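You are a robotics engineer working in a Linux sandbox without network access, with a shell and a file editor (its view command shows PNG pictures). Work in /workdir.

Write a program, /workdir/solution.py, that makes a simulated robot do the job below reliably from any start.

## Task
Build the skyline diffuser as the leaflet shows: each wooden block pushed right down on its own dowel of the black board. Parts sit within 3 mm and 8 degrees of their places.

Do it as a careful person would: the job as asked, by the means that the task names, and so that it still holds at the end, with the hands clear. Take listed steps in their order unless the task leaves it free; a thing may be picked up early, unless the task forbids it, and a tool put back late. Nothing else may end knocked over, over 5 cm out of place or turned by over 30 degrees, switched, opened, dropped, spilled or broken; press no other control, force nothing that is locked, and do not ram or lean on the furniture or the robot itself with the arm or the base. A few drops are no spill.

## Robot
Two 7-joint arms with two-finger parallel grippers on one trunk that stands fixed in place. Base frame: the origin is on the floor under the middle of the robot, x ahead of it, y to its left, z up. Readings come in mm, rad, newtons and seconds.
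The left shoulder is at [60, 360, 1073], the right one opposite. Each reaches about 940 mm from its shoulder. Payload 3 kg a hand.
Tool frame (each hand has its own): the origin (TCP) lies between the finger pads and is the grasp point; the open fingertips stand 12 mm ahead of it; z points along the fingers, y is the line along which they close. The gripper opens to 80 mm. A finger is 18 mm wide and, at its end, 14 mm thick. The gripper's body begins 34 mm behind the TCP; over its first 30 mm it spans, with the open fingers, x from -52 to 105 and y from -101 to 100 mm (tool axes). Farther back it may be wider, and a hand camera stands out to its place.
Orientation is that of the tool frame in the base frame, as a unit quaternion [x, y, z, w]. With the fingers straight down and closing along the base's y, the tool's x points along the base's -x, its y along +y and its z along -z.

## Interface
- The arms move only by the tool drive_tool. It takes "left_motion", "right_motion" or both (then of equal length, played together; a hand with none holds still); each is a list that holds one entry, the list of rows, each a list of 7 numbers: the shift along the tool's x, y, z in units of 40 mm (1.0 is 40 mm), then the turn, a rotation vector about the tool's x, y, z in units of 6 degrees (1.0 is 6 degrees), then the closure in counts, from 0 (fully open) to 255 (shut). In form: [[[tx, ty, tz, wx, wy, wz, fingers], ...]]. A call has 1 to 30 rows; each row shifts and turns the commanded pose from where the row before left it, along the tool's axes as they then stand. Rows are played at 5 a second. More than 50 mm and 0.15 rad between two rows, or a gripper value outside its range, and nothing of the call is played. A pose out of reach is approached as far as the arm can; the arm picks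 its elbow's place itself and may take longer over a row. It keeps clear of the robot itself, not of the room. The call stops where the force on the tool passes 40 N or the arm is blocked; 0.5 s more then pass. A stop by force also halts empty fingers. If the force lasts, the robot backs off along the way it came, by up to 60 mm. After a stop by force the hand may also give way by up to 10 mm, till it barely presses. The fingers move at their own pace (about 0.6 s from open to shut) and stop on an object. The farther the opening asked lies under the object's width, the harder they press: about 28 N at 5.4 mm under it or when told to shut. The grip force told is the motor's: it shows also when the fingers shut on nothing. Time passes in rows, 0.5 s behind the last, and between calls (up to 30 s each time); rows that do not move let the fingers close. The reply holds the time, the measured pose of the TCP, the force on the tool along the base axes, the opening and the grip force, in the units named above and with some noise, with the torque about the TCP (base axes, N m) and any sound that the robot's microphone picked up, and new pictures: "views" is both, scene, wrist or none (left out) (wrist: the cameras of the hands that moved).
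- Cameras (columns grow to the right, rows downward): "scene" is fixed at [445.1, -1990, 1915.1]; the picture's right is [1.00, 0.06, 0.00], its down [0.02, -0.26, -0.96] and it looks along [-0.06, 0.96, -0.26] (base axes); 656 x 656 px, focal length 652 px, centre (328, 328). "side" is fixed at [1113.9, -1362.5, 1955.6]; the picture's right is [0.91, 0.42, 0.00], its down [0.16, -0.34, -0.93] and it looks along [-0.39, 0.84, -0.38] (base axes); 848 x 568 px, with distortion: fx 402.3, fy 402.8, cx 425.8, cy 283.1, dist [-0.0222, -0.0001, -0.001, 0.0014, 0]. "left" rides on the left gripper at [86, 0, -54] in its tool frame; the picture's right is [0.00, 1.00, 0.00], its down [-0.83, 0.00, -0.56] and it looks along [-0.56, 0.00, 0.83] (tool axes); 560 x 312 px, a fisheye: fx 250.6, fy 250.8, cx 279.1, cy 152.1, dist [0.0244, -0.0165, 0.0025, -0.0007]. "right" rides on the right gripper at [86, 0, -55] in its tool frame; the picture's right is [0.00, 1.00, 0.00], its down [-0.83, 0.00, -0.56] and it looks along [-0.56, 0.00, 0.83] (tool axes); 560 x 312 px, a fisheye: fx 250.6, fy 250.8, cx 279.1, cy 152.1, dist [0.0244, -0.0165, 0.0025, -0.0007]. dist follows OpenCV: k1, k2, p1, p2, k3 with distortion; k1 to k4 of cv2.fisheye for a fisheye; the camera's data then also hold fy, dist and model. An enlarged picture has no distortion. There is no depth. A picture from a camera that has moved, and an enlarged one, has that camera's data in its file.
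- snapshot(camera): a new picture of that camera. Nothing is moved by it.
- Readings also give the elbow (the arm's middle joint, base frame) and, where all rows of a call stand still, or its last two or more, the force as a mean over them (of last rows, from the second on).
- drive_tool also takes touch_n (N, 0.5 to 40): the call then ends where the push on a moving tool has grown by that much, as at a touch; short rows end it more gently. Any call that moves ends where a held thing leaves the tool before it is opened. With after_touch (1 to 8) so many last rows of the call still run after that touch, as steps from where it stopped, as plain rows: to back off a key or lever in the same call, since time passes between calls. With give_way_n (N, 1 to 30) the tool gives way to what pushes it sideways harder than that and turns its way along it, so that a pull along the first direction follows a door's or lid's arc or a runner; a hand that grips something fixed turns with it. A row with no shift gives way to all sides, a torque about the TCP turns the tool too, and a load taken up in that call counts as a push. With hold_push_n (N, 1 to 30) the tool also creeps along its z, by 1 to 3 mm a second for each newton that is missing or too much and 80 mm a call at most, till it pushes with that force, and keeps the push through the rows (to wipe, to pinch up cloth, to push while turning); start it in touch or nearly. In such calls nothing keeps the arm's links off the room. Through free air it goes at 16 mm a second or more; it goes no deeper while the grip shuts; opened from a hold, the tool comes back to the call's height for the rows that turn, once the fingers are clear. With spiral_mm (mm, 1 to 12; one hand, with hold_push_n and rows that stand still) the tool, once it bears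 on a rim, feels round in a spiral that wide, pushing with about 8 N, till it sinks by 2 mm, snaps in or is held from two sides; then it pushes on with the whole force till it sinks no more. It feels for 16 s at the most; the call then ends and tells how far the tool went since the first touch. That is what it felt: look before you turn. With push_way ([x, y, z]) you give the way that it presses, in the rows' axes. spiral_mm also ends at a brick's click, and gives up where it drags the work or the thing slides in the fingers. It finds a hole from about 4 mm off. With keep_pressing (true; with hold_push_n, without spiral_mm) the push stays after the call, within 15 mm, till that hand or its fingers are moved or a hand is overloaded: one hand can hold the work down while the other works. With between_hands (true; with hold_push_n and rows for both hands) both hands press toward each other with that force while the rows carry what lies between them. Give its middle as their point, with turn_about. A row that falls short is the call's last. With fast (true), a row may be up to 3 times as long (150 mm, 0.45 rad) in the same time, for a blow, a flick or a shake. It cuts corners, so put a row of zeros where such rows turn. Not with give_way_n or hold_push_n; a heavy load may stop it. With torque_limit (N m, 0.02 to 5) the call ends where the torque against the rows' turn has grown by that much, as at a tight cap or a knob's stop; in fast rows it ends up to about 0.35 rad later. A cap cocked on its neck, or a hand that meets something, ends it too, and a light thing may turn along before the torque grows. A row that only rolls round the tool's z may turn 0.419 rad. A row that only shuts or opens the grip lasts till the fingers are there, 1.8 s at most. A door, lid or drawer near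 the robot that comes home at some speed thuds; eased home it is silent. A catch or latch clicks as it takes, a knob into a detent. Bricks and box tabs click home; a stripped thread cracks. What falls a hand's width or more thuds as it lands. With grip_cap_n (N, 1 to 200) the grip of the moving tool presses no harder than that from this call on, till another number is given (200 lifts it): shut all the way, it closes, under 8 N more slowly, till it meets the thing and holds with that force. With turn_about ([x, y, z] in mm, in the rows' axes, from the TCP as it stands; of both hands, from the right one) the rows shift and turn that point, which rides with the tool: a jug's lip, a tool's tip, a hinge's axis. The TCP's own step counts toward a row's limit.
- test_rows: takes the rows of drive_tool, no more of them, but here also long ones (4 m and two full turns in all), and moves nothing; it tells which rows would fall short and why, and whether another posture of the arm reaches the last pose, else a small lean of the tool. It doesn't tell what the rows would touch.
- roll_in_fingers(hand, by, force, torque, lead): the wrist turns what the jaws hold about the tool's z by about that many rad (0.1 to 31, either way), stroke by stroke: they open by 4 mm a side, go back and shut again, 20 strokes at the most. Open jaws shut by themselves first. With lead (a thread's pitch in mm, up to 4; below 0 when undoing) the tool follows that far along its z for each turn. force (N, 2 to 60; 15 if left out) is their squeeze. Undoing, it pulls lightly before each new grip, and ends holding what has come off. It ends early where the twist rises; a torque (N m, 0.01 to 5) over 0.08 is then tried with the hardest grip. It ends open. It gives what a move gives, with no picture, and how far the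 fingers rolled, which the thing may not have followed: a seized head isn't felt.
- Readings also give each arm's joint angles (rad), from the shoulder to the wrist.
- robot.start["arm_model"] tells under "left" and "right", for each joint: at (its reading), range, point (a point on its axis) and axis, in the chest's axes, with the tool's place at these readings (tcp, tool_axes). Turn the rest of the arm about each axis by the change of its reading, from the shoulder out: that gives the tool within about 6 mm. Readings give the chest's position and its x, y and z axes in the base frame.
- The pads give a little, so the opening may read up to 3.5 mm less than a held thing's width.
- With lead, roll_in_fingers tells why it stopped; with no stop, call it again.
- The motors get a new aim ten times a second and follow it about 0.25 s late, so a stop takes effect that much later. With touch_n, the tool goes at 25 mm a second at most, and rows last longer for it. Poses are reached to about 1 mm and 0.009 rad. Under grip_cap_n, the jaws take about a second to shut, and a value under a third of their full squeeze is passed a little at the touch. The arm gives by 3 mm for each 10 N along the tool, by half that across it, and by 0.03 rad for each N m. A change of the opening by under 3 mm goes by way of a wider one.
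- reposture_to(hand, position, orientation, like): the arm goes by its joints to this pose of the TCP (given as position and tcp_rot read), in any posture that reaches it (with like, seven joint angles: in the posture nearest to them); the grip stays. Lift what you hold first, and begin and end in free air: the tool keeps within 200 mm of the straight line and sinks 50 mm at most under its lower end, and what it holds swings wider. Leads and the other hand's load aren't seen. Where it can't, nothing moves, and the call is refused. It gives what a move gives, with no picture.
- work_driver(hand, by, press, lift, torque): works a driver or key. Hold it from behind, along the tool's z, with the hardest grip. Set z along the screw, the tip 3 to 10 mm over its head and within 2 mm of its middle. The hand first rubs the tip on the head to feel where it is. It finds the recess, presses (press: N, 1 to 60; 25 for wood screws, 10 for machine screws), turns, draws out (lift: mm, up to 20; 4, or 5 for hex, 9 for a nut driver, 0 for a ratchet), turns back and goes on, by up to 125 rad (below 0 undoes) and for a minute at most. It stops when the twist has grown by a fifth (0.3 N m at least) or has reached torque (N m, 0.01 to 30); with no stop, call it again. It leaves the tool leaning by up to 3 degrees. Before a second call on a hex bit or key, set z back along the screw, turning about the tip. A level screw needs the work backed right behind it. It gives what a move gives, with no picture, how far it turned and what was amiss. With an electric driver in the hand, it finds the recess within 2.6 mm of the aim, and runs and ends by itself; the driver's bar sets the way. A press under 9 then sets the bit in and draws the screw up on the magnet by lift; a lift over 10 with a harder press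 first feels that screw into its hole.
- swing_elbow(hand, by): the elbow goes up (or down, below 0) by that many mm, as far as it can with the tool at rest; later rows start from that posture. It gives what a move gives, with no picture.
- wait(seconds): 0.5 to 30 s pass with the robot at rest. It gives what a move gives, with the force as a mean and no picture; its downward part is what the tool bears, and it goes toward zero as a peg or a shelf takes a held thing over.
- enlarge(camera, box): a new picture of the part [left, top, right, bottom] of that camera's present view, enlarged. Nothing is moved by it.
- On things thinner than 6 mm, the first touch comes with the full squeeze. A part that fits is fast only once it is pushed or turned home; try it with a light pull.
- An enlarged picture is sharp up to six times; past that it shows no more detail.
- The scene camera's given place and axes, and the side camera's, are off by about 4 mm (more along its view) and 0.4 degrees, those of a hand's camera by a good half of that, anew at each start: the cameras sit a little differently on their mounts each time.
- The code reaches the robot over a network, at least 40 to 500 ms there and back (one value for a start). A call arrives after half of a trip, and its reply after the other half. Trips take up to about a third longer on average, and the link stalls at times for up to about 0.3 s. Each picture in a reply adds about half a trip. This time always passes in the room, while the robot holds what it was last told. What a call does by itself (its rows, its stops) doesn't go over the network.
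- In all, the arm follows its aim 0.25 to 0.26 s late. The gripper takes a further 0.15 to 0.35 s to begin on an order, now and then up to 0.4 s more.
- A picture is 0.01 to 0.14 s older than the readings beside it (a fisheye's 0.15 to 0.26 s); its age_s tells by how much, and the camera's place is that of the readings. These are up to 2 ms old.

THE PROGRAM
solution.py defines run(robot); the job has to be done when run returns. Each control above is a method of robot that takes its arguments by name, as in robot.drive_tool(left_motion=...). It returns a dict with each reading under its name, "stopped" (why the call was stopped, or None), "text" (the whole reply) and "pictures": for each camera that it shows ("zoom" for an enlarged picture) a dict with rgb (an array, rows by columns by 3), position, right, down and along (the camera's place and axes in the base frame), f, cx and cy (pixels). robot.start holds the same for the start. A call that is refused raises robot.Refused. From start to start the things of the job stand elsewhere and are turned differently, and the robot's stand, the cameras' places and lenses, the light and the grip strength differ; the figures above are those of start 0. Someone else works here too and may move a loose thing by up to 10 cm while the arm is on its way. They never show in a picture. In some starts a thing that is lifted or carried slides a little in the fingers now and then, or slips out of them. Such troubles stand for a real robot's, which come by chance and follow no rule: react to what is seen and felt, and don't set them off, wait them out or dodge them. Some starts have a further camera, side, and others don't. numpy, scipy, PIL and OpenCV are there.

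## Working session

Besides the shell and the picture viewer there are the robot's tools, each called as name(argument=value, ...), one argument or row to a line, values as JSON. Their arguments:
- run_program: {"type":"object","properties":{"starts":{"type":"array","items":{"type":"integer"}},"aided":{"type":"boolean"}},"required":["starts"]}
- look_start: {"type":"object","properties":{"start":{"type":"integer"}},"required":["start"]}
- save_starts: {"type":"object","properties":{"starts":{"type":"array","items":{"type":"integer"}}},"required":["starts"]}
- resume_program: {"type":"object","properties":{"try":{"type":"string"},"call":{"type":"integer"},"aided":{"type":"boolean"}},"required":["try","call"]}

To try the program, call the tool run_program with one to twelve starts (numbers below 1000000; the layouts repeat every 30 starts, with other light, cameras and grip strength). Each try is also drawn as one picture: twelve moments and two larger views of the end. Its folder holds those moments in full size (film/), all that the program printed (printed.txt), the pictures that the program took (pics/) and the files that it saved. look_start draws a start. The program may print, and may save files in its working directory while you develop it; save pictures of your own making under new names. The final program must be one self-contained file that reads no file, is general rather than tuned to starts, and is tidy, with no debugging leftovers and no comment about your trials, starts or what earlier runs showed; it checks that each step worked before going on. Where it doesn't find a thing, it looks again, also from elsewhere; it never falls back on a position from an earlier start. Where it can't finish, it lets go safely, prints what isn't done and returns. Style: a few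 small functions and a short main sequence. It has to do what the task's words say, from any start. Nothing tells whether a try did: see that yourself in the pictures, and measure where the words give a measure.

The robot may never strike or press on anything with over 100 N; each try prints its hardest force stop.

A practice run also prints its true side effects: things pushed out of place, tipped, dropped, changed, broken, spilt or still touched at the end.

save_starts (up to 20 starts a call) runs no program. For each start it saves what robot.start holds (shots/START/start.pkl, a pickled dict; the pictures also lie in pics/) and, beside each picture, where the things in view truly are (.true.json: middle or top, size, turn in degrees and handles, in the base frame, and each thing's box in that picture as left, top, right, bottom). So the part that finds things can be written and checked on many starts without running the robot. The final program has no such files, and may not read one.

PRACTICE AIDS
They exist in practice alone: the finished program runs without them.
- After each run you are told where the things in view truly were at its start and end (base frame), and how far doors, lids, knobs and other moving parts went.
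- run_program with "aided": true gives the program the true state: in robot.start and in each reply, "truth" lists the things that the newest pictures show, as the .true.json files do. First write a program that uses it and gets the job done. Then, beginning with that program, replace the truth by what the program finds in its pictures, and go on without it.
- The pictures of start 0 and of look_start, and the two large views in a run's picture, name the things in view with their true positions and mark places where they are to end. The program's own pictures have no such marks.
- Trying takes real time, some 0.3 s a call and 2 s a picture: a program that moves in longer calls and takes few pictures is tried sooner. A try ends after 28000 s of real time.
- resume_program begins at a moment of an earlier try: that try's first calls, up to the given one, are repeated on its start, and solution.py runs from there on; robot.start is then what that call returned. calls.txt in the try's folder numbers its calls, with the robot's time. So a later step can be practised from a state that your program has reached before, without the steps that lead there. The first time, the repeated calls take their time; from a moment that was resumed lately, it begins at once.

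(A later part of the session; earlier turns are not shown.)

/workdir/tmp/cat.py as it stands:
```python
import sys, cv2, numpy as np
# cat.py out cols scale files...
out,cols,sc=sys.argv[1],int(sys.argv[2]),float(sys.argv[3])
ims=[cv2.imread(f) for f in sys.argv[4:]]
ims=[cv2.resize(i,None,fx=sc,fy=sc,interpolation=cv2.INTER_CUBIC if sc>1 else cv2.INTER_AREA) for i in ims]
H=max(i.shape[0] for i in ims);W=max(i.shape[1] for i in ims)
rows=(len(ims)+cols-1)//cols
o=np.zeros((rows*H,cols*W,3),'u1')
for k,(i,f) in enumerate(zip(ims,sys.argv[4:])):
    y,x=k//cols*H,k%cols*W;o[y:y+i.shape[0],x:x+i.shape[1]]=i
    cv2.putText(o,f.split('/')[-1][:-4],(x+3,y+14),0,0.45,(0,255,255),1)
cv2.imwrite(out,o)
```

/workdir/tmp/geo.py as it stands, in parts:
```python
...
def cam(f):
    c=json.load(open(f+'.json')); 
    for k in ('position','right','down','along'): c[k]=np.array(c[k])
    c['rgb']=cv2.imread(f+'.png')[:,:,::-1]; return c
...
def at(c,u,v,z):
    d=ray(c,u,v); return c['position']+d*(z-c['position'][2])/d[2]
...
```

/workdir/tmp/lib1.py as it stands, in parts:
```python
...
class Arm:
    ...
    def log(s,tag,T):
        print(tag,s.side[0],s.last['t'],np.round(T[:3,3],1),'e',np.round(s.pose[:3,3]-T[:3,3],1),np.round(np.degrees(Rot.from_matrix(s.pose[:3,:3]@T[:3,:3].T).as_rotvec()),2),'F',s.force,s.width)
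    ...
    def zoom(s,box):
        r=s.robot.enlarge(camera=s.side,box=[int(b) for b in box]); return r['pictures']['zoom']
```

```bash
cd /workdir; grep -v STOP runs/008_start0/printed.txt | head -38 | cut -c1-130; python3 tmp/cat.py tmp/a.png 5 0.7 runs/008_start0/pics/*zoom.png
```

```text
go l 3.6 [700. -25. 900.] e [-0.9 -1.1 -1.5] [ 0.16 -0.    0.  ] F [-0.3 -0.4 -0.1] 80.0
go l 7.7 [695.  -23.2 790. ] e [-0.3 -0.3 -1.5] [ 0.24 -0.09  0.08] F [ 0.2 -0.3  0.1] 33.4
go l 10.0 [695.  -23.2 770. ] e [0.  1.1 7.3] [ 0.24 -0.09  0.25] F [-0.8  0.3  0.9] 33.4
go l 11.3 [695.  -22.1 778.8] e [-0.1 -0.6 -0.2] [-0.33 -0.15 -0.4 ] F [0.4 0.2 0.1] 33.4
go l 16.6 [560.  -23.2 778.8] e [4.8 1.  2.5] [-0.42 -0.56  0.08] F [9.9 2.  0.1] 16.6
go l 20.3 [560.  -23.2 880. ] e [-1.8  0.9  0.2] [-0.49 -0.15 -0.4 ] F [-0.1 -1.3  0.1] 32.6
go l 24.1 [632. -28. 900.] e [ 0.  -0.8 -0.2] [-0.23  0.23 -0.34] F [-0.5  0.3  0.8] 32.6
go l 27.7 [642.  -10.7 890. ] e [ 0.9 -0.5  0. ] [-0.14  0.21 -0.16] F [ 0.1  0.5 -0.4] 32.6
go l 32.5 [639.1 -43.3 900. ] e [ 0.3 -1.   0.1] [-0.46 -0.09 -0.2 ] F [ 0.6  0.8 -0.5] 32.6
go l 35.9 [582. -28. 880.] e [1.2 1.  0.4] [-0.15  0.18 -0.39] F [ 0.5 -0.2 -0.8] 32.6
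go l 39.1 [670.1 -36.5 930. ] e [-0.2  0.2 -0.3] [-0.3   0.15 -0.48] F [0.2 0.2 0.4] 32.6
go l 42.4 [ 700.  130. 1080.] e [ 1.8  0.8 -0.2] [-0.03 -0.02 -0.34] F [ 0.7 -0.2  1. ] 32.6
go l 45.5 [ 730.  300. 1080.] e [ 1.3  2.  -1.1] [-0.21  0.07 -0.42] F [-0.4 -0.2 -0.2] 32.6
go l 48.5 [ 700.  470. 1080.] e [ 3.2  1.7 -2.7] [-0.13  0.1  -0.22] F [0.  0.1 0.3] 32.6
go l 51.8 [ 500.  400. 1050.] e [ 2.3  1.3 -1.4] [ 0.   -0.11 -0.11] F [ 0.3  0.1 -0.6] 32.6
go r 57.5 [632. -28. 900.] e [ 2.  -0.1  0.9] [0. 0. 0.] F [-0.5  0.3 -0.3] 80.1
go r 61.1 [642.  -45.3 890. ] e [ 1.4  1.3 -0.3] [-0.24 -0.27 -0.1 ] F [ 0.  -0.6 -0.7] 80.1
go r 65.9 [639.1 -12.7 900. ] e [0.6 1.2 1.1] [-0.06  0.15  0.2 ] F [-0.2 -0.3  0.6] 80.1
go r 69.3 [582. -28. 880.] e [0.7 1.6 0.2] [-0.14  0.04  0.09] F [-0.6 -0.7 -0.7] 80.1
go r 72.5 [670.1 -19.5 930. ] e [0.7 1.4 1. ] [-0.15 -0.07  0.32] F [ 0.7 -0.5  0.3] 80.1
go r 75.5 [ 700. -130. 1080.] e [ 0.1 -0.1  1.2] [ 0.11 -0.13 -0.01] F [ 0.2 -0.3  0.5] 80.1
go r 78.7 [ 730. -300. 1080.] e [-0.6 -0.3  1.3] [ 0.22 -0.04 -0.05] F [ 1.3  0.7 -0.4] 80.1
go r 81.8 [ 700. -470. 1080.] e [0.8 0.1 1.6] [0.25 0.21 0.21] F [ 0.  -0.7  0.5] 80.1
go r 85.0 [ 500. -400. 1050.] e [-0.2  1.2  2.1] [-0.23 -0.11  0.  ] F [ 0.4 -0.1 -0.1] 80.1
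go l 91.0 [773. 137. 900.] e [ 0.5 -0.7  0. ] [-0.33  0.36 -0.14] F [-0.4 -0.2 -0.3] 62.6
go l 93.6 [773. 137. 790.] e [ 3.  -2.7 -1.6] [-0.18  0.13 -0.59] F [-0.6 -1.2  0.1] 62.6
go l 96.3 [773. 137. 772.] e [ 0.5 -1.4 -1.2] [-0.18  0.13 -0.59] F [-0.2  0.  -0.3] 62.6
g [ 0.6 -1.4 25.9] 40.1 28.4
go l 100.0 [773. 137. 880.] e [ 1.1 -0.6 -1. ] [-0.18  0.13 -0.59] F [0.4 0.5 0.6] 40.1
go l 102.4 [632.9  -7.6 855.9] e [ 0.5 -0.9  1.2] [-0.4   0.14 -0.26] F [-0.3 -0.4 -0.6] 40.1
go l 104.6 [636.9  -7.6 811.9] e [ 1.1 -1.3  1.3] [-0.39  0.14 -0.37] F [ 0.2 -0.6 -0.2] 40.1
go l 106.8 [636.9  -7.6 785.9] e [ 0.3 -1.9 21. ] [-0.4   0.14 -0.26] F [ 0.1  0.5 -0.2] 40.1
  OFF (4, 0) bottom 781.0
go l 108.2 [635.9  -7.6 811.9] e [-0.9  0.2 -0.2] [ 0.07  0.24 -0.33] F [ 0.1 -1.1  0.1] 40.1
go l 111.9 [635.9  -7.6 785.9] e [1.5 2.1 4.9] [-0.05  0.13 -0.34] F [ 0.5 -0.1  0.9] 40.1
  OFF (3, 0) bottom 764.9
go l 113.2 [634.9  -7.6 811.9] e [0.3 0.  0.9] [-0.08  0.02  0.  ] F [-0.3  0.  -0.4] 40.1
go l 115.4 [634.9  -7.6 785.9] e [ 0.4 -0.8 21. ] [-0.08  0.02  0.  ] F [-0.4  0.4  1.7] 40.1
```

View /workdir/tmp/a.png

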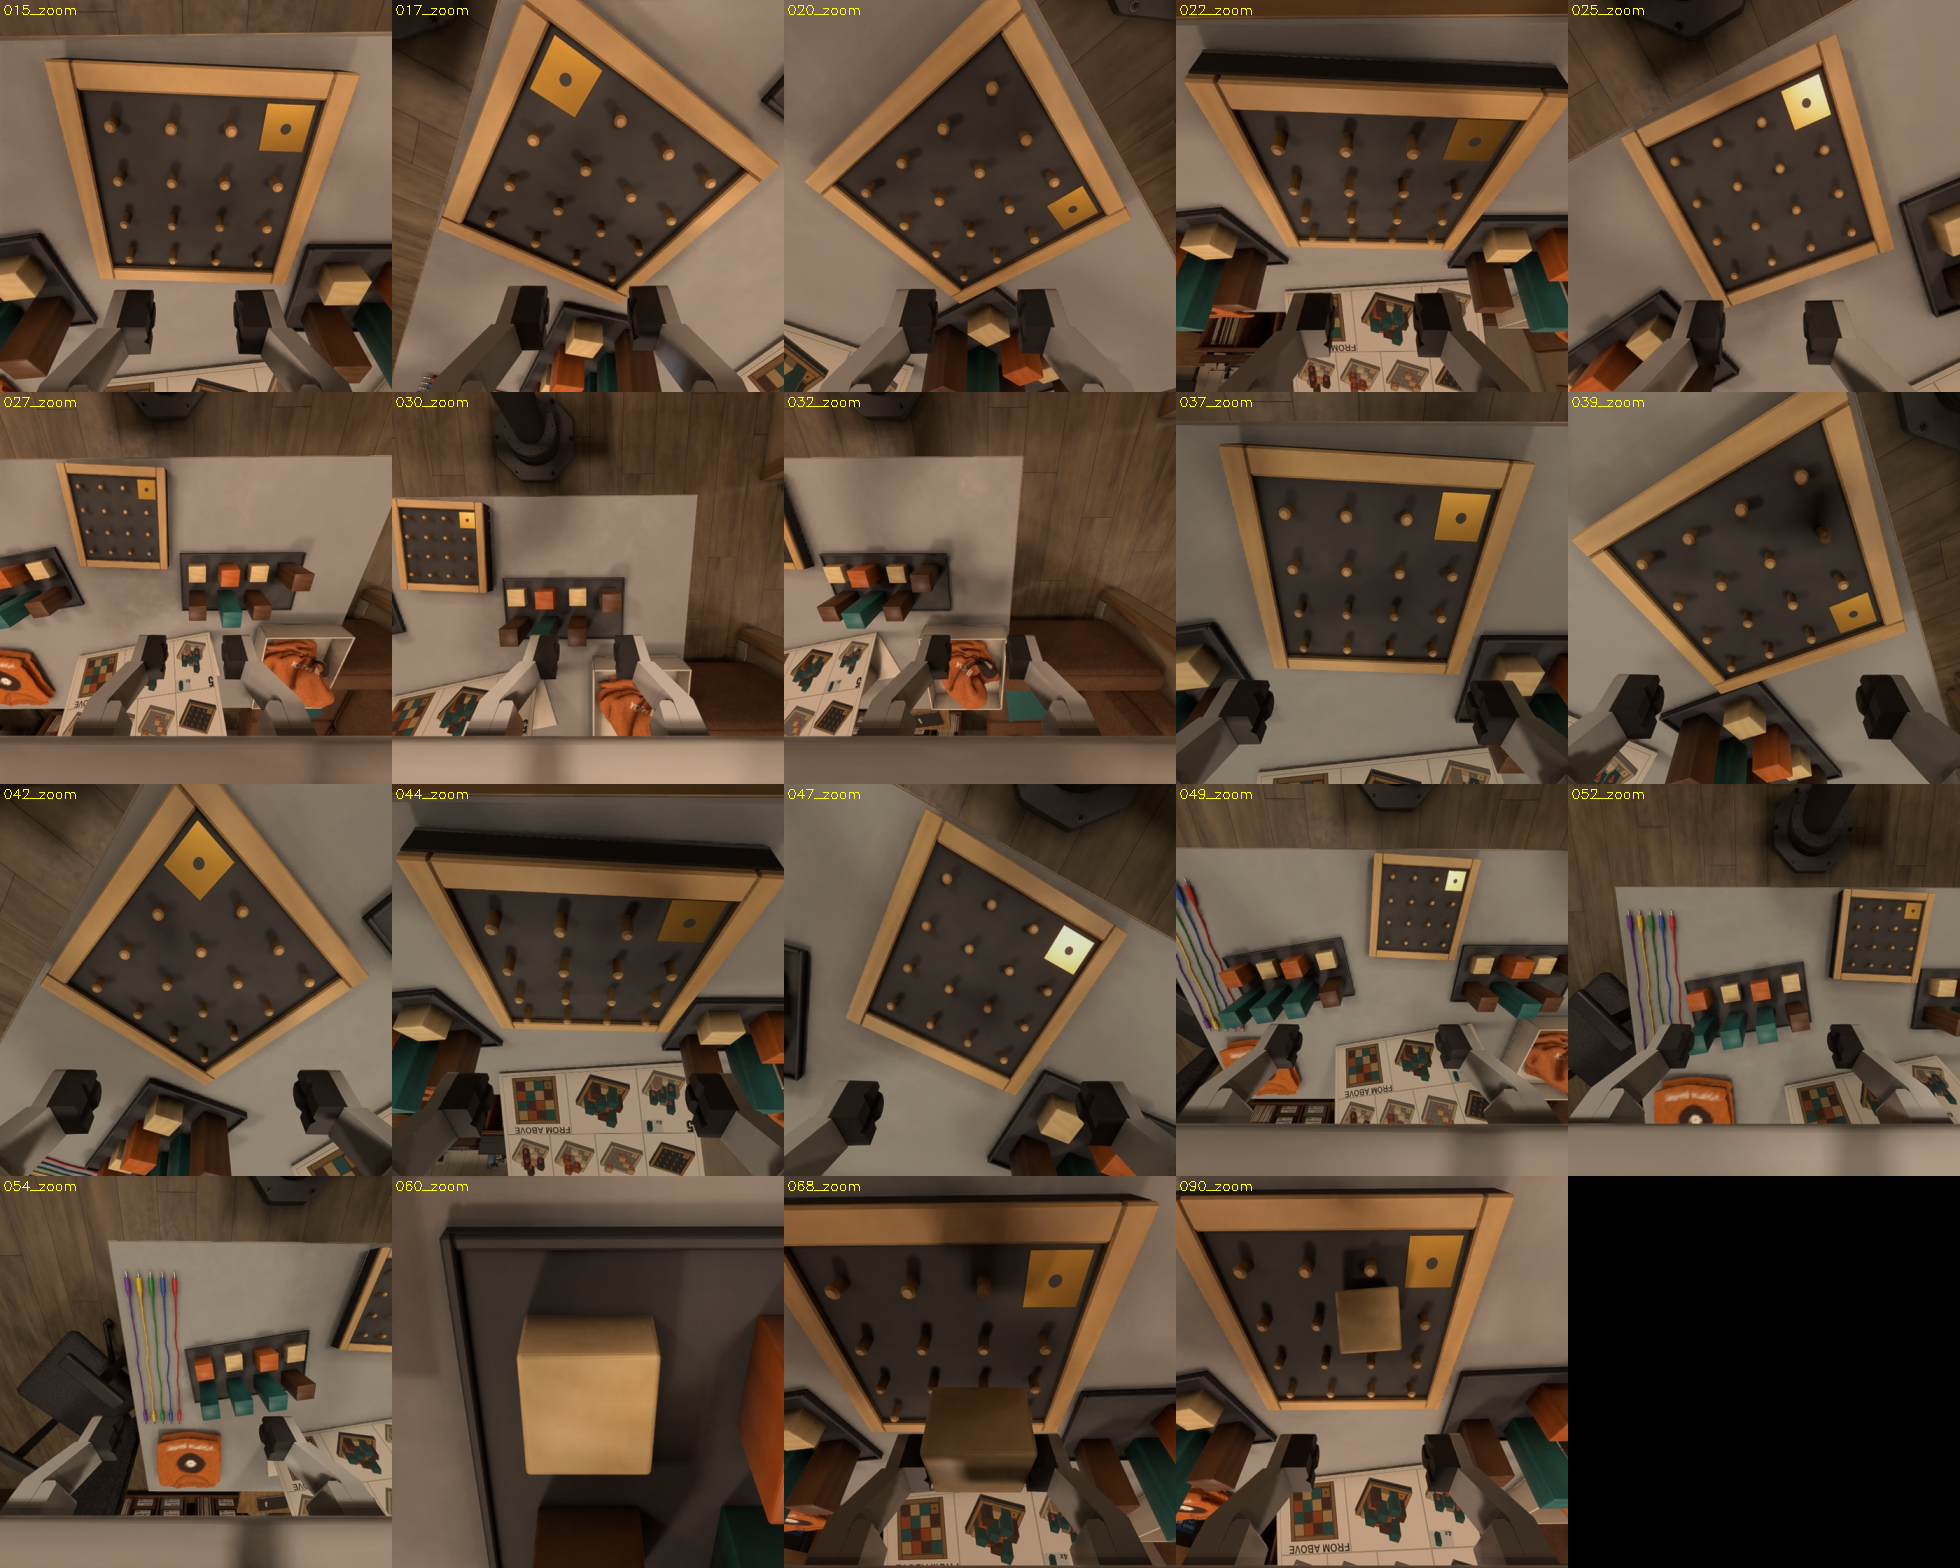

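```bash
cd /workdir; cat > tmp/colstat.py <<'E'
import pickle, json, numpy as np, cv2
import matplotlib; matplotlib.use('Agg'); import matplotlib.pyplot as plt
E
python3 tmp/colstat.py 2>&1 | tail -1
cat > tmp/colstat.py <<'E'
import pickle, json, numpy as np, cv2
def proj(p,P):
    d=np.atleast_2d(P)-p['position']; x,y,z=d@p['right'],d@p['down'],d@p['along']
    r=np.hypot(x,y); th=np.arctan2(r,z); k=p['dist']; t=th*(1+k[0]*th**2+k[1]*th**4+k[2]*th**6+k[3]*th**8)
    return np.stack([p['cx']+p['f']*t*x/r,p['cy']+p['fy']*t*y/r],-1)
def col(p,P):
    uv=proj(p,P); ok=(uv[:,0]>90)&(uv[:,0]<470)&(uv[:,1]>3)&(uv[:,1]<215)
    im=cv2.blur(p['rgb'],(3,3)).astype(float); u=uv[ok].astype(int); return im[u[:,1],u[:,0]]
res={}
ims=[]
for s in range(30):
    d=pickle.load(open(f'shots/{s}/start.pkl','rb'))
    for c in ('left','right'):
        p=d['pictures'][c]; th=json.load(open(f'shots/{s}/pics/000_{c}.true.json'))['things']
        X,Y=np.meshgrid(np.arange(580,700,10),np.arange(-500,500,10)); w=col(p,np.stack([X.ravel(),Y.ravel(),740+0*X.ravel()],1))
        if len(w)<200: continue
        w=np.median(w,0); res.setdefault('white',[]).append(w)
        if len(ims)<20 and abs(p['position'][1])<400: ims.append(p['rgb'][:,60:500])
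        for t in th:
            k=t['name'].split()[0]; C=np.array(t['centre'])
            if k=='dowel':
                a=np.radians(t['yaw']); R=np.array([[np.cos(a),-np.sin(a)],[np.sin(a),np.cos(a)]])
                for q in [(92,0),(-92,0),(0,92),(0,-92)]:
                    for v in col(p,[*(C[:2]+R@q),771]): res.setdefault('frame',[]).append(v/w)
                for v in col(p,[*C[:2],765]): res.setdefault('floor',[]).append(v/w)
                continue
            for v in col(p,[C[0],C[1],t['foot_top_z'][1]]): res.setdefault(k+' top',[]).append(v/w)
            if abs(t['yaw']+90)<6 and C[0]-p['position'][0]>180:
                for v in col(p,[C[0]-20,C[1],t['foot_top_z'][1]-15]): res.setdefault(k+' side',[]).append(v/w)
            if k=='orange':
                for v in col(p,[C[0]-35,C[1],745]): res.setdefault('mat',[]).append(v/w)
for k,v in sorted(res.items()):
    v=np.array(v)
    if k=='white': print(k,np.percentile(v,[0,50,100],axis=0).round().tolist()); 
    f=np.stack([np.log(v[:,0]/v[:,1]),np.log(v[:,1]/v[:,2]),np.log(v.mean(1))],1)
    print('%-12s'%k,len(v),*[np.percentile(f[:,i],[0,5,50,95,100]).round(2) for i in range(3)])
cv2.imwrite('tmp/a.png',cv2.resize(np.vstack([np.hstack(ims[i:i+5]) for i in range(0,20,5)]),None,fx=.8,fy=.8,interpolation=cv2.INTER_AREA)[:,:,::-1])
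E
python3 tmp/colstat.py
```

```text
ModuleNotFoundError: No module named 'matplotlib'
brown side   50 [0.33 0.4  0.47 0.54 0.55] [0.46 0.48 0.62 0.76 0.99] [-1.58 -1.46 -1.2  -0.83 -0.75]
brown top    46 [0.21 0.24 0.34 0.38 0.39] [0.12 0.16 0.3  0.39 0.43] [-0.82 -0.8  -0.62 -0.37 -0.21]
cream side   113 [0.11 0.13 0.16 0.19 0.21] [0.25 0.31 0.36 0.41 0.52] [-1.14 -0.99 -0.61 -0.36 -0.19]
cream top    109 [0.01 0.08 0.11 0.13 0.14] [0.19 0.23 0.29 0.32 0.33] [-0.05  0.1   0.24  0.41  0.65]
floor        42 [0.02 0.03 0.07 0.14 0.14] [-0.05  0.01  0.04  0.18  0.23] [-1.49 -1.22 -0.88 -0.45 -0.26]
frame        145 [0.13 0.16 0.19 0.23 0.27] [0.22 0.26 0.34 0.4  0.47] [-0.44 -0.24  0.    0.23  0.41]
mat          77 [-0.04  0.    0.03  0.07  0.11] [-0.09 -0.04 -0.01  0.05  0.13] [-1.57 -1.43 -1.12 -0.91 -0.65]
orange side  68 [0.64 0.65 0.68 0.71 0.73] [0.89 0.96 1.07 1.22 1.47] [-0.95 -0.86 -0.72 -0.52 -0.41]
orange top   57 [0.46 0.49 0.59 0.62 0.65] [0.31 0.38 0.6  0.8  0.84] [-0.33 -0.28 -0.16  0.01  0.08]
teal side    28 [-0.9  -0.89 -0.83 -0.76 -0.75] [-0.06 -0.04  0.02  0.03  0.03] [-1.11 -1.02 -0.91 -0.79 -0.78]
teal top     9 [-0.63 -0.6  -0.44 -0.33 -0.33] [-0.02 -0.01 -0.01  0.    0.  ] [-0.43 -0.42 -0.27 -0.2  -0.17]
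white [[98.0, 82.0, 67.0], [146.0, 126.0, 106.0], [186.0, 163.0, 139.0]]
white        56 [0.08 0.09 0.13 0.18 0.19] [0.09 0.11 0.15 0.2  0.24] [4.41 4.68 4.84 5.04 5.09]
```

View /workdir/tmp/a.png

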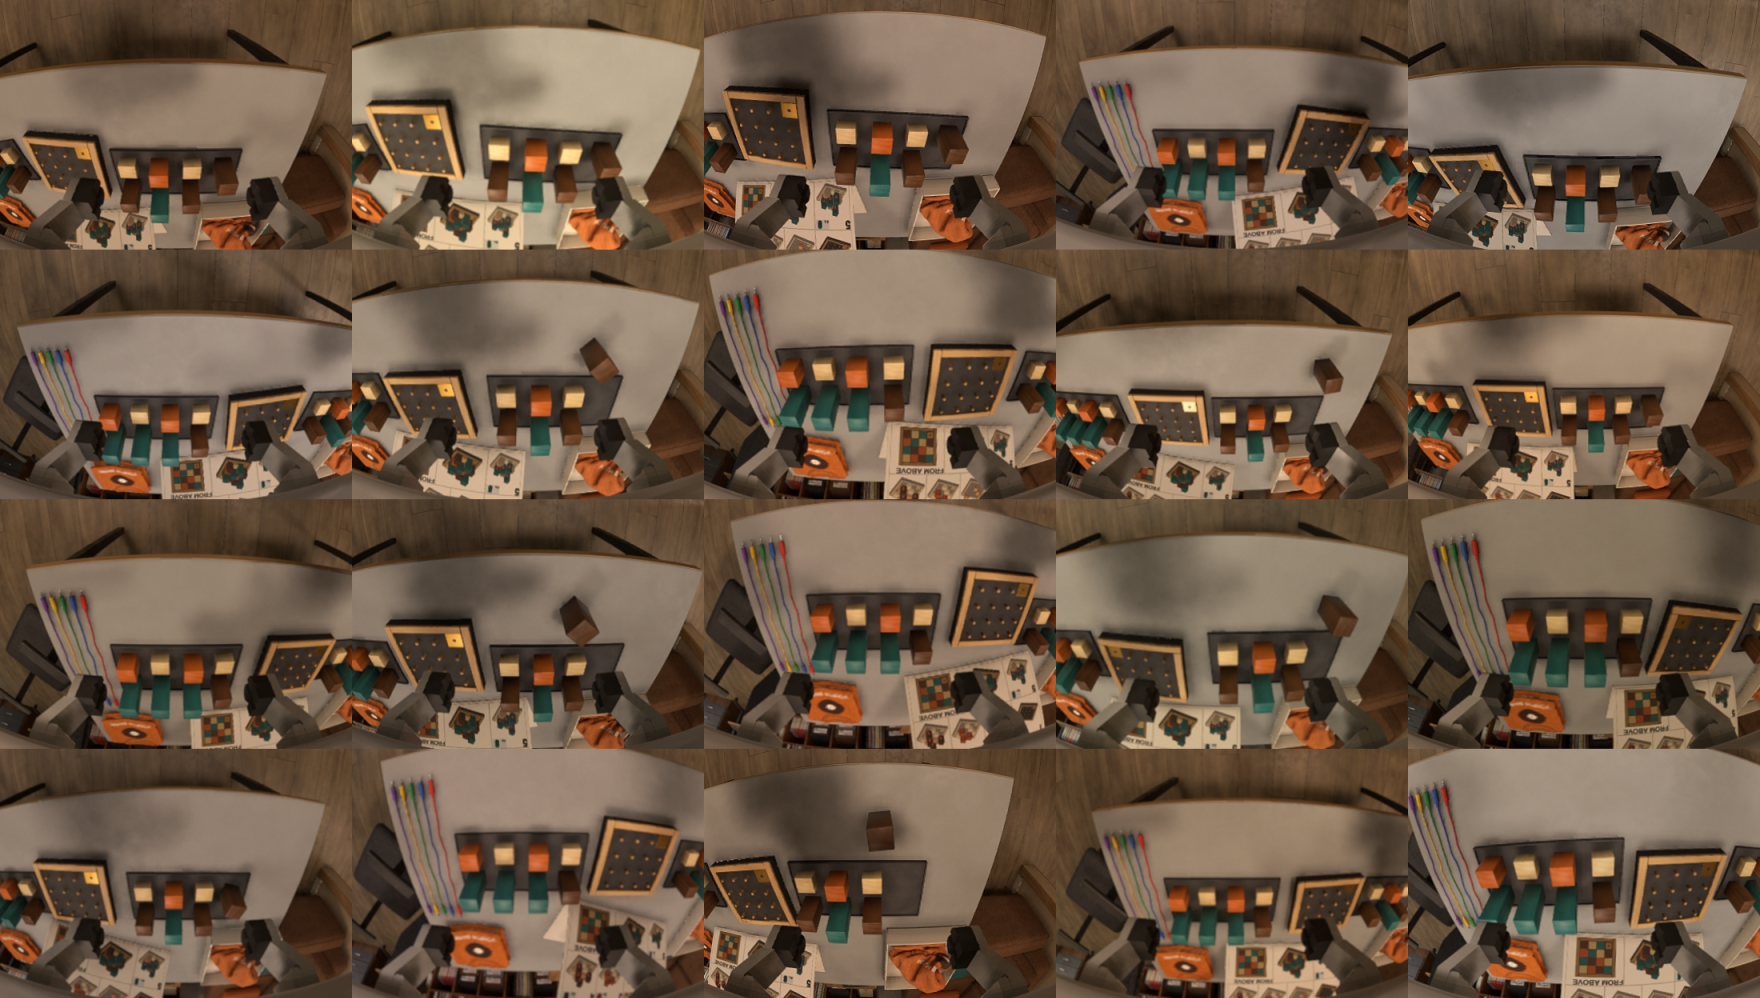

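```bash
cd /workdir; mkdir -p src; cat > tmp/geofit.py <<'E'
import sys, json, glob, itertools, numpy as np, cv2
from scipy.spatial.transform import Rotation as Rot
from scipy.optimize import least_squares
def load(f):
    c=json.load(open(f[:-4]+'.json')); T=np.eye(4); T[:3,:3]=np.array([c['right'],c['down'],c['along']]).T; T[:3,3]=c['position']
    return dict(T=T,f=c['f'],c=np.array([c['cx'],c['cy']])-.5,rgb=cv2.GaussianBlur(cv2.imread(f)[:,:,::-1].astype('f4'),(0,0),.7),name=f)
def se3(d):
    T=np.eye(4); T[:3,:3]=Rot.from_rotvec(np.radians(d[3:])).as_matrix(); T[:3,3]=d[:3]; return T
def ap(T,P): return P@T[:3,:3].T+T[:3,3]
def proj(v,M,P):
    Q=ap(np.linalg.inv(v['T']@M),P); return v['f']*Q[:,:2]/Q[:,2:]+v['c']
def cbox(lo,hi,b):
    lo,hi=np.array(lo,float),np.array(hi,float); c,h=(lo+hi)/2,(hi-lo)/2
    return np.array([c+np.array(s)*(h-b*(1-np.eye(3)[k])) for s in itertools.product((-1,1),repeat=3) for k in range(3)])
def pieces(g):
    pitch,inner,top,bev,floor,r,tip,cham,outer=g; out=[]
    a=np.linspace(0,2*np.pi,24,endpoint=False); ring=np.stack([np.cos(a),np.sin(a),0*a],1)
    for i in range(4):
        for j in range(4):
            if (i,j)==(0,3): continue
            out.append(np.vstack([ring*r+[0,0,floor],ring*r+[0,0,tip-cham],ring*(r-cham)+[0,0,tip]])+[(i-1.5)*pitch,(j-1.5)*pitch,0])
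    rail=cbox([inner,-80,floor],[outer,80,top],bev)
    for k in range(4): out.append(ap(se3([0,0,0,0,0,90*k]),rail))
    return out
def samples(v,M,B,g,reach):
    S=[]
    for k,V in enumerate(pieces(g)):
        uv=proj(v,M,ap(B,V)); h=cv2.convexHull(uv.astype('f4'),returnPoints=False)[:,0]; h2=np.roll(h,-1)
        d=uv[h2]-uv[h]; L=np.hypot(*d.T); cs=np.r_[0,np.cumsum(L)]; s=np.arange(1,cs[-1],3 if k<15 else 6); e=np.searchsorted(cs,s)-1; w=(s-cs[e])/L[e]
        X=V[h[e]]*(1-w[:,None])+V[h2[e]]*w[:,None]; n=np.stack([d[e,1],-d[e,0]],1)/L[e,None]
        ok=X[:,2]>g[4]+7 if k<15 else np.abs(X[:,:2]).min(1)<72
        S+= [(k,a,b,c,*nn) for a,b,c,nn in zip(h[e][ok],h2[e][ok],w[ok],n[ok])]
    S=np.array(S); X=pts(S,g); uv=proj(v,M,ap(B,X)); n=S[:,4:6]
    s=np.arange(-reach-1.5,reach+1.6,.5); t=n[:,::-1]*[1,-1]
    prof=sum(cv2.remap(v['rgb'],(uv[:,None]+n[:,None]*s[:,None]+t[:,None]*o).astype('f4'),None,cv2.INTER_LINEAR) for o in (-1,0,1))/3
    G=np.linalg.norm(prof[:,4:]-prof[:,:-4],axis=2); s=s[2:-2]
    i=np.clip(np.argmax(G*np.exp(-.5*(s/reach)**2),1),1,len(s)-2); r=np.arange(len(i)); a,b,c=G[r,i-1],G[r,i],G[r,i+1]
    ok=(b>=a)&(b>=c)&(b>10)&(uv>6).all(1)&(uv<554).all(1)
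    off=s[i]+.25*(a-c)/np.minimum(a-2*b+c,-1e-6)
    return S[ok],(uv+n*off[:,None])[ok]
def pts(S,g):
    P=pieces(g); A=np.vstack(P); o=np.r_[0,np.cumsum([len(p) for p in P])]; k=o[S[:,0].astype(int)]
    return A[k+S[:,1].astype(int)]*(1-S[:,3:4])+A[k+S[:,2].astype(int)]*S[:,3:4]
fs=sorted(glob.glob('runs/008_start0/pics/*zoom.png')); views=[load(f) for f in fs[:5]+fs[8:13]]
x=np.r_[657,-27,-3,np.zeros(12),41.5,84,771,1.2,765,4,781,1.8,100]
def parts(x): return se3([x[0],x[1],0,0,0,x[2]]),[se3(x[3:9])]*5+[se3(x[9:15])]*5,x[15:]
x0=x.copy()
for it,reach in enumerate((10,8,6,4,3,2,2,2)):
    B,Ms,g=parts(x); obs=[samples(v,M,B,g,reach) for v,M in zip(views,Ms)]
    sig=np.r_[[100]*3,[3,3,3,.4,.4,.4]*2,np.array([2,3,3,1,3,1,.001,1,2])*(1 if it>2 else .001)]
    def res(x):
        B,Ms,g=parts(x); return np.concatenate([((proj(v,M,ap(B,pts(S,g)))-u)*S[:,4:6]).sum(1) for v,M,(S,u) in zip(views,Ms,obs)]+[(x-x0)/sig])
    o=least_squares(res,x,loss='cauchy',f_scale=reach/4,x_scale=np.minimum(sig,1),diff_step=1e-7); x=o.x
    print(reach,len(o.fun),np.median(abs(o.fun)).round(3),x[:3].round(2),x[15:].round(2))
print(x[3:9].round(2),x[9:15].round(2))
B,Ms,g=parts(x); ims=[]
for k in (0,3):
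    v=views[k]; im=cv2.resize(cv2.imread(v['name']),None,fx=2,fy=2,interpolation=cv2.INTER_CUBIC); S,u=obs[k]
    for p in proj(v,Ms[k],ap(B,pts(S,g))): cv2.circle(im,(int((p[0]*2+.5)*16),int((p[1]*2+.5)*16)),12,(0,255,0),-1,cv2.LINE_AA,4)
    ims.append(im[100:850,500:])
cv2.imwrite('tmp/a.png',np.hstack(ims))
E
python3 tmp/geofit.py
```

```text
10 4343 0.548 [657.12 -27.46  -2.5 ] [ 41.5   83.55 771.     1.2  768.19   3.53 781.     1.8  100.  ]
8 4282 0.442 [657.13 -27.5   -2.65] [ 41.5   83.52 771.     1.2  768.6    3.62 781.     1.8  100.  ]
6 4216 0.384 [657.11 -27.49  -2.73] [ 41.5   83.64 771.     1.2  769.01   3.66 781.     1.8  100.  ]
4 3958 0.302 [657.03 -27.45  -2.79] [ 41.38  83.26 772.17   1.58 769.49   3.77 781.     1.24  99.51]
3 3847 0.285 [656.95 -27.47  -2.79] [ 41.33  83.15 772.2    1.67 769.43   3.8  781.     1.36  99.33]
2 3305 0.208 [656.95 -27.47  -2.86] [ 41.33  83.18 772.25   1.77 769.38   3.79 781.     1.35  99.29]
2 3307 0.203 [656.94 -27.48  -2.86] [ 41.32  83.16 772.16   1.75 769.36   3.79 781.     1.43  99.26]
2 3301 0.197 [656.95 -27.49  -2.86] [ 41.31  83.12 772.19   1.79 769.34   3.79 781.     1.43  99.2 ]
[-0.11 -0.84  3.19  0.4  -0.09  0.18] [0.6  0.96 3.57 0.2  0.03 0.01]
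```

View /workdir/tmp/a.png

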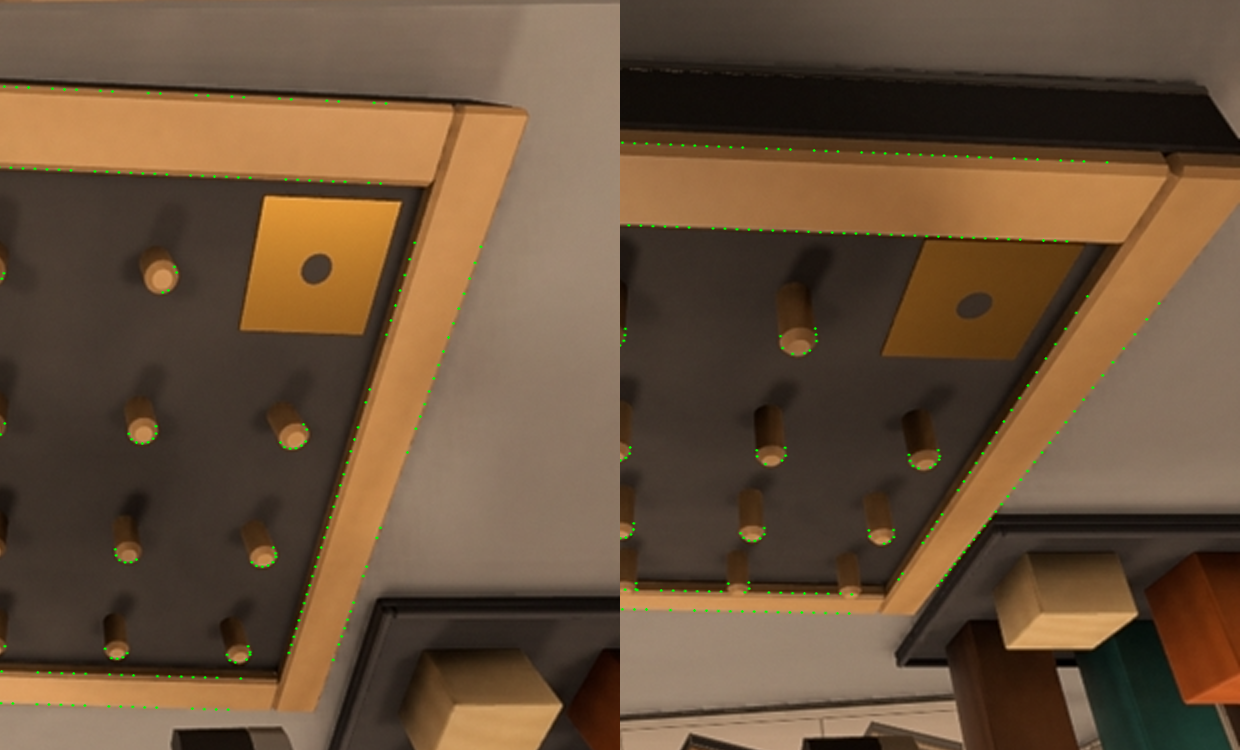

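```bash
cd /workdir; sed -i 's/rail=cbox(\[inner,-80,floor\],\[outer,80,top\],bev)/rail=np.array([(x,y,z) for y in (-80,80) for x,z in ((inner,top-bev),(inner+bev,top),(outer-bev,top),(outer,top-bev))])/; s/fs\[:5\]+fs\[8:13\]/fs[:7]+fs[8:15]/; s/\*5+\[se3(x\[9:15\])\]\*5/*7+[se3(x[9:15])]*7/; s/41.5,84,771,1.2,765,4,781,1.8,100\]/41.5,84,772,1.5,765,4,781,1.5,100]/; s/np.array(\[2,3,3,1,3,1,.001,1,2\])/np.array([2,3,3,1,.001,1,TIP,1,2])/; s/^fs=/TIP=float(sys.argv[1]);fs=/' tmp/geofit.py; python3 tmp/geofit.py 0.001 | tail -2; python3 tmp/geofit.py 3 | tail -2
python3 - <<'E'
import sys; sys.path.insert(0,'tmp')
from geo import *
for n in ('027','030','032','049','052','054'):
    c=cam(f'runs/008_start0/pics/{n}_zoom'); print(n,c['f'],c['cx'],c['cy'])
c=cam('runs/008_start0/pics/030_zoom'); s=1/.7
print('edge',at(c,(560-392)*s,(496-392)*s,740),at(c,(697-392)*s,(495-392)*s,740),'mat',at(c,(504-392)*s,(578-392)*s,745),at(c,(624-392)*s,(577-392)*s,745),at(c,(623-392)*s,(638-392)*s,745),'box',at(c,(594-392)*s,(657-392)*s,740),at(c,(594-392)*s,(672-392)*s,800))
c=cam('runs/008_start0/pics/054_zoom')
print('edge',at(c,108*s,(1241-1176)*s,740),'cables',at(c,178*s,(1272-1176)*s,740),at(c,178*s,(1423-1176)*s,740),'shirt',at(c,190*s,(1432-1176)*s,750))
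E
```

```text
2 4272 0.223 [656.95 -27.48  -2.73] [ 41.51  83.42 772.7    1.76 765.     3.79 781.     1.1  100.  ]
[-0.36 -0.9   2.02  0.31 -0.01  0.08] [ 0.41  1.12  2.3   0.18  0.09 -0.12]
2 4257 0.221 [656.97 -27.46  -2.72] [ 41.51  83.43 772.74   1.77 765.     3.79 782.3    2.37 100.01]
[-0.35 -0.84  1.97  0.32 -0.01  0.07] [ 0.42  1.14  2.27  0.18  0.09 -0.12]
027 244.8 277.6 271.6
030 244.8 277.6 271.6
032 244.8 277.6 271.6
049 244.8 277.6 271.6
052 244.8 277.6 271.6
054 244.8 277.6 271.6
edge [542.57624102 241.39167664 740.        ] [542.84287295 558.96580034 740.        ] mat [733.31429116  97.52358807 745.        ] [732.64611199 394.33569569 745.        ] [893.54597136 396.28439319 745.        ] box [950.58333517 320.65444737 740.        ] [950.4693979  318.19824764 800.        ]
edge [ 539.31886313 -640.47017966  740.        ] cables [ 592.52414601 -503.99862034  740.        ] [1001.8277308  -518.01940623  740.        ] shirt [1028.40451982 -480.98376698  750.        ]
```

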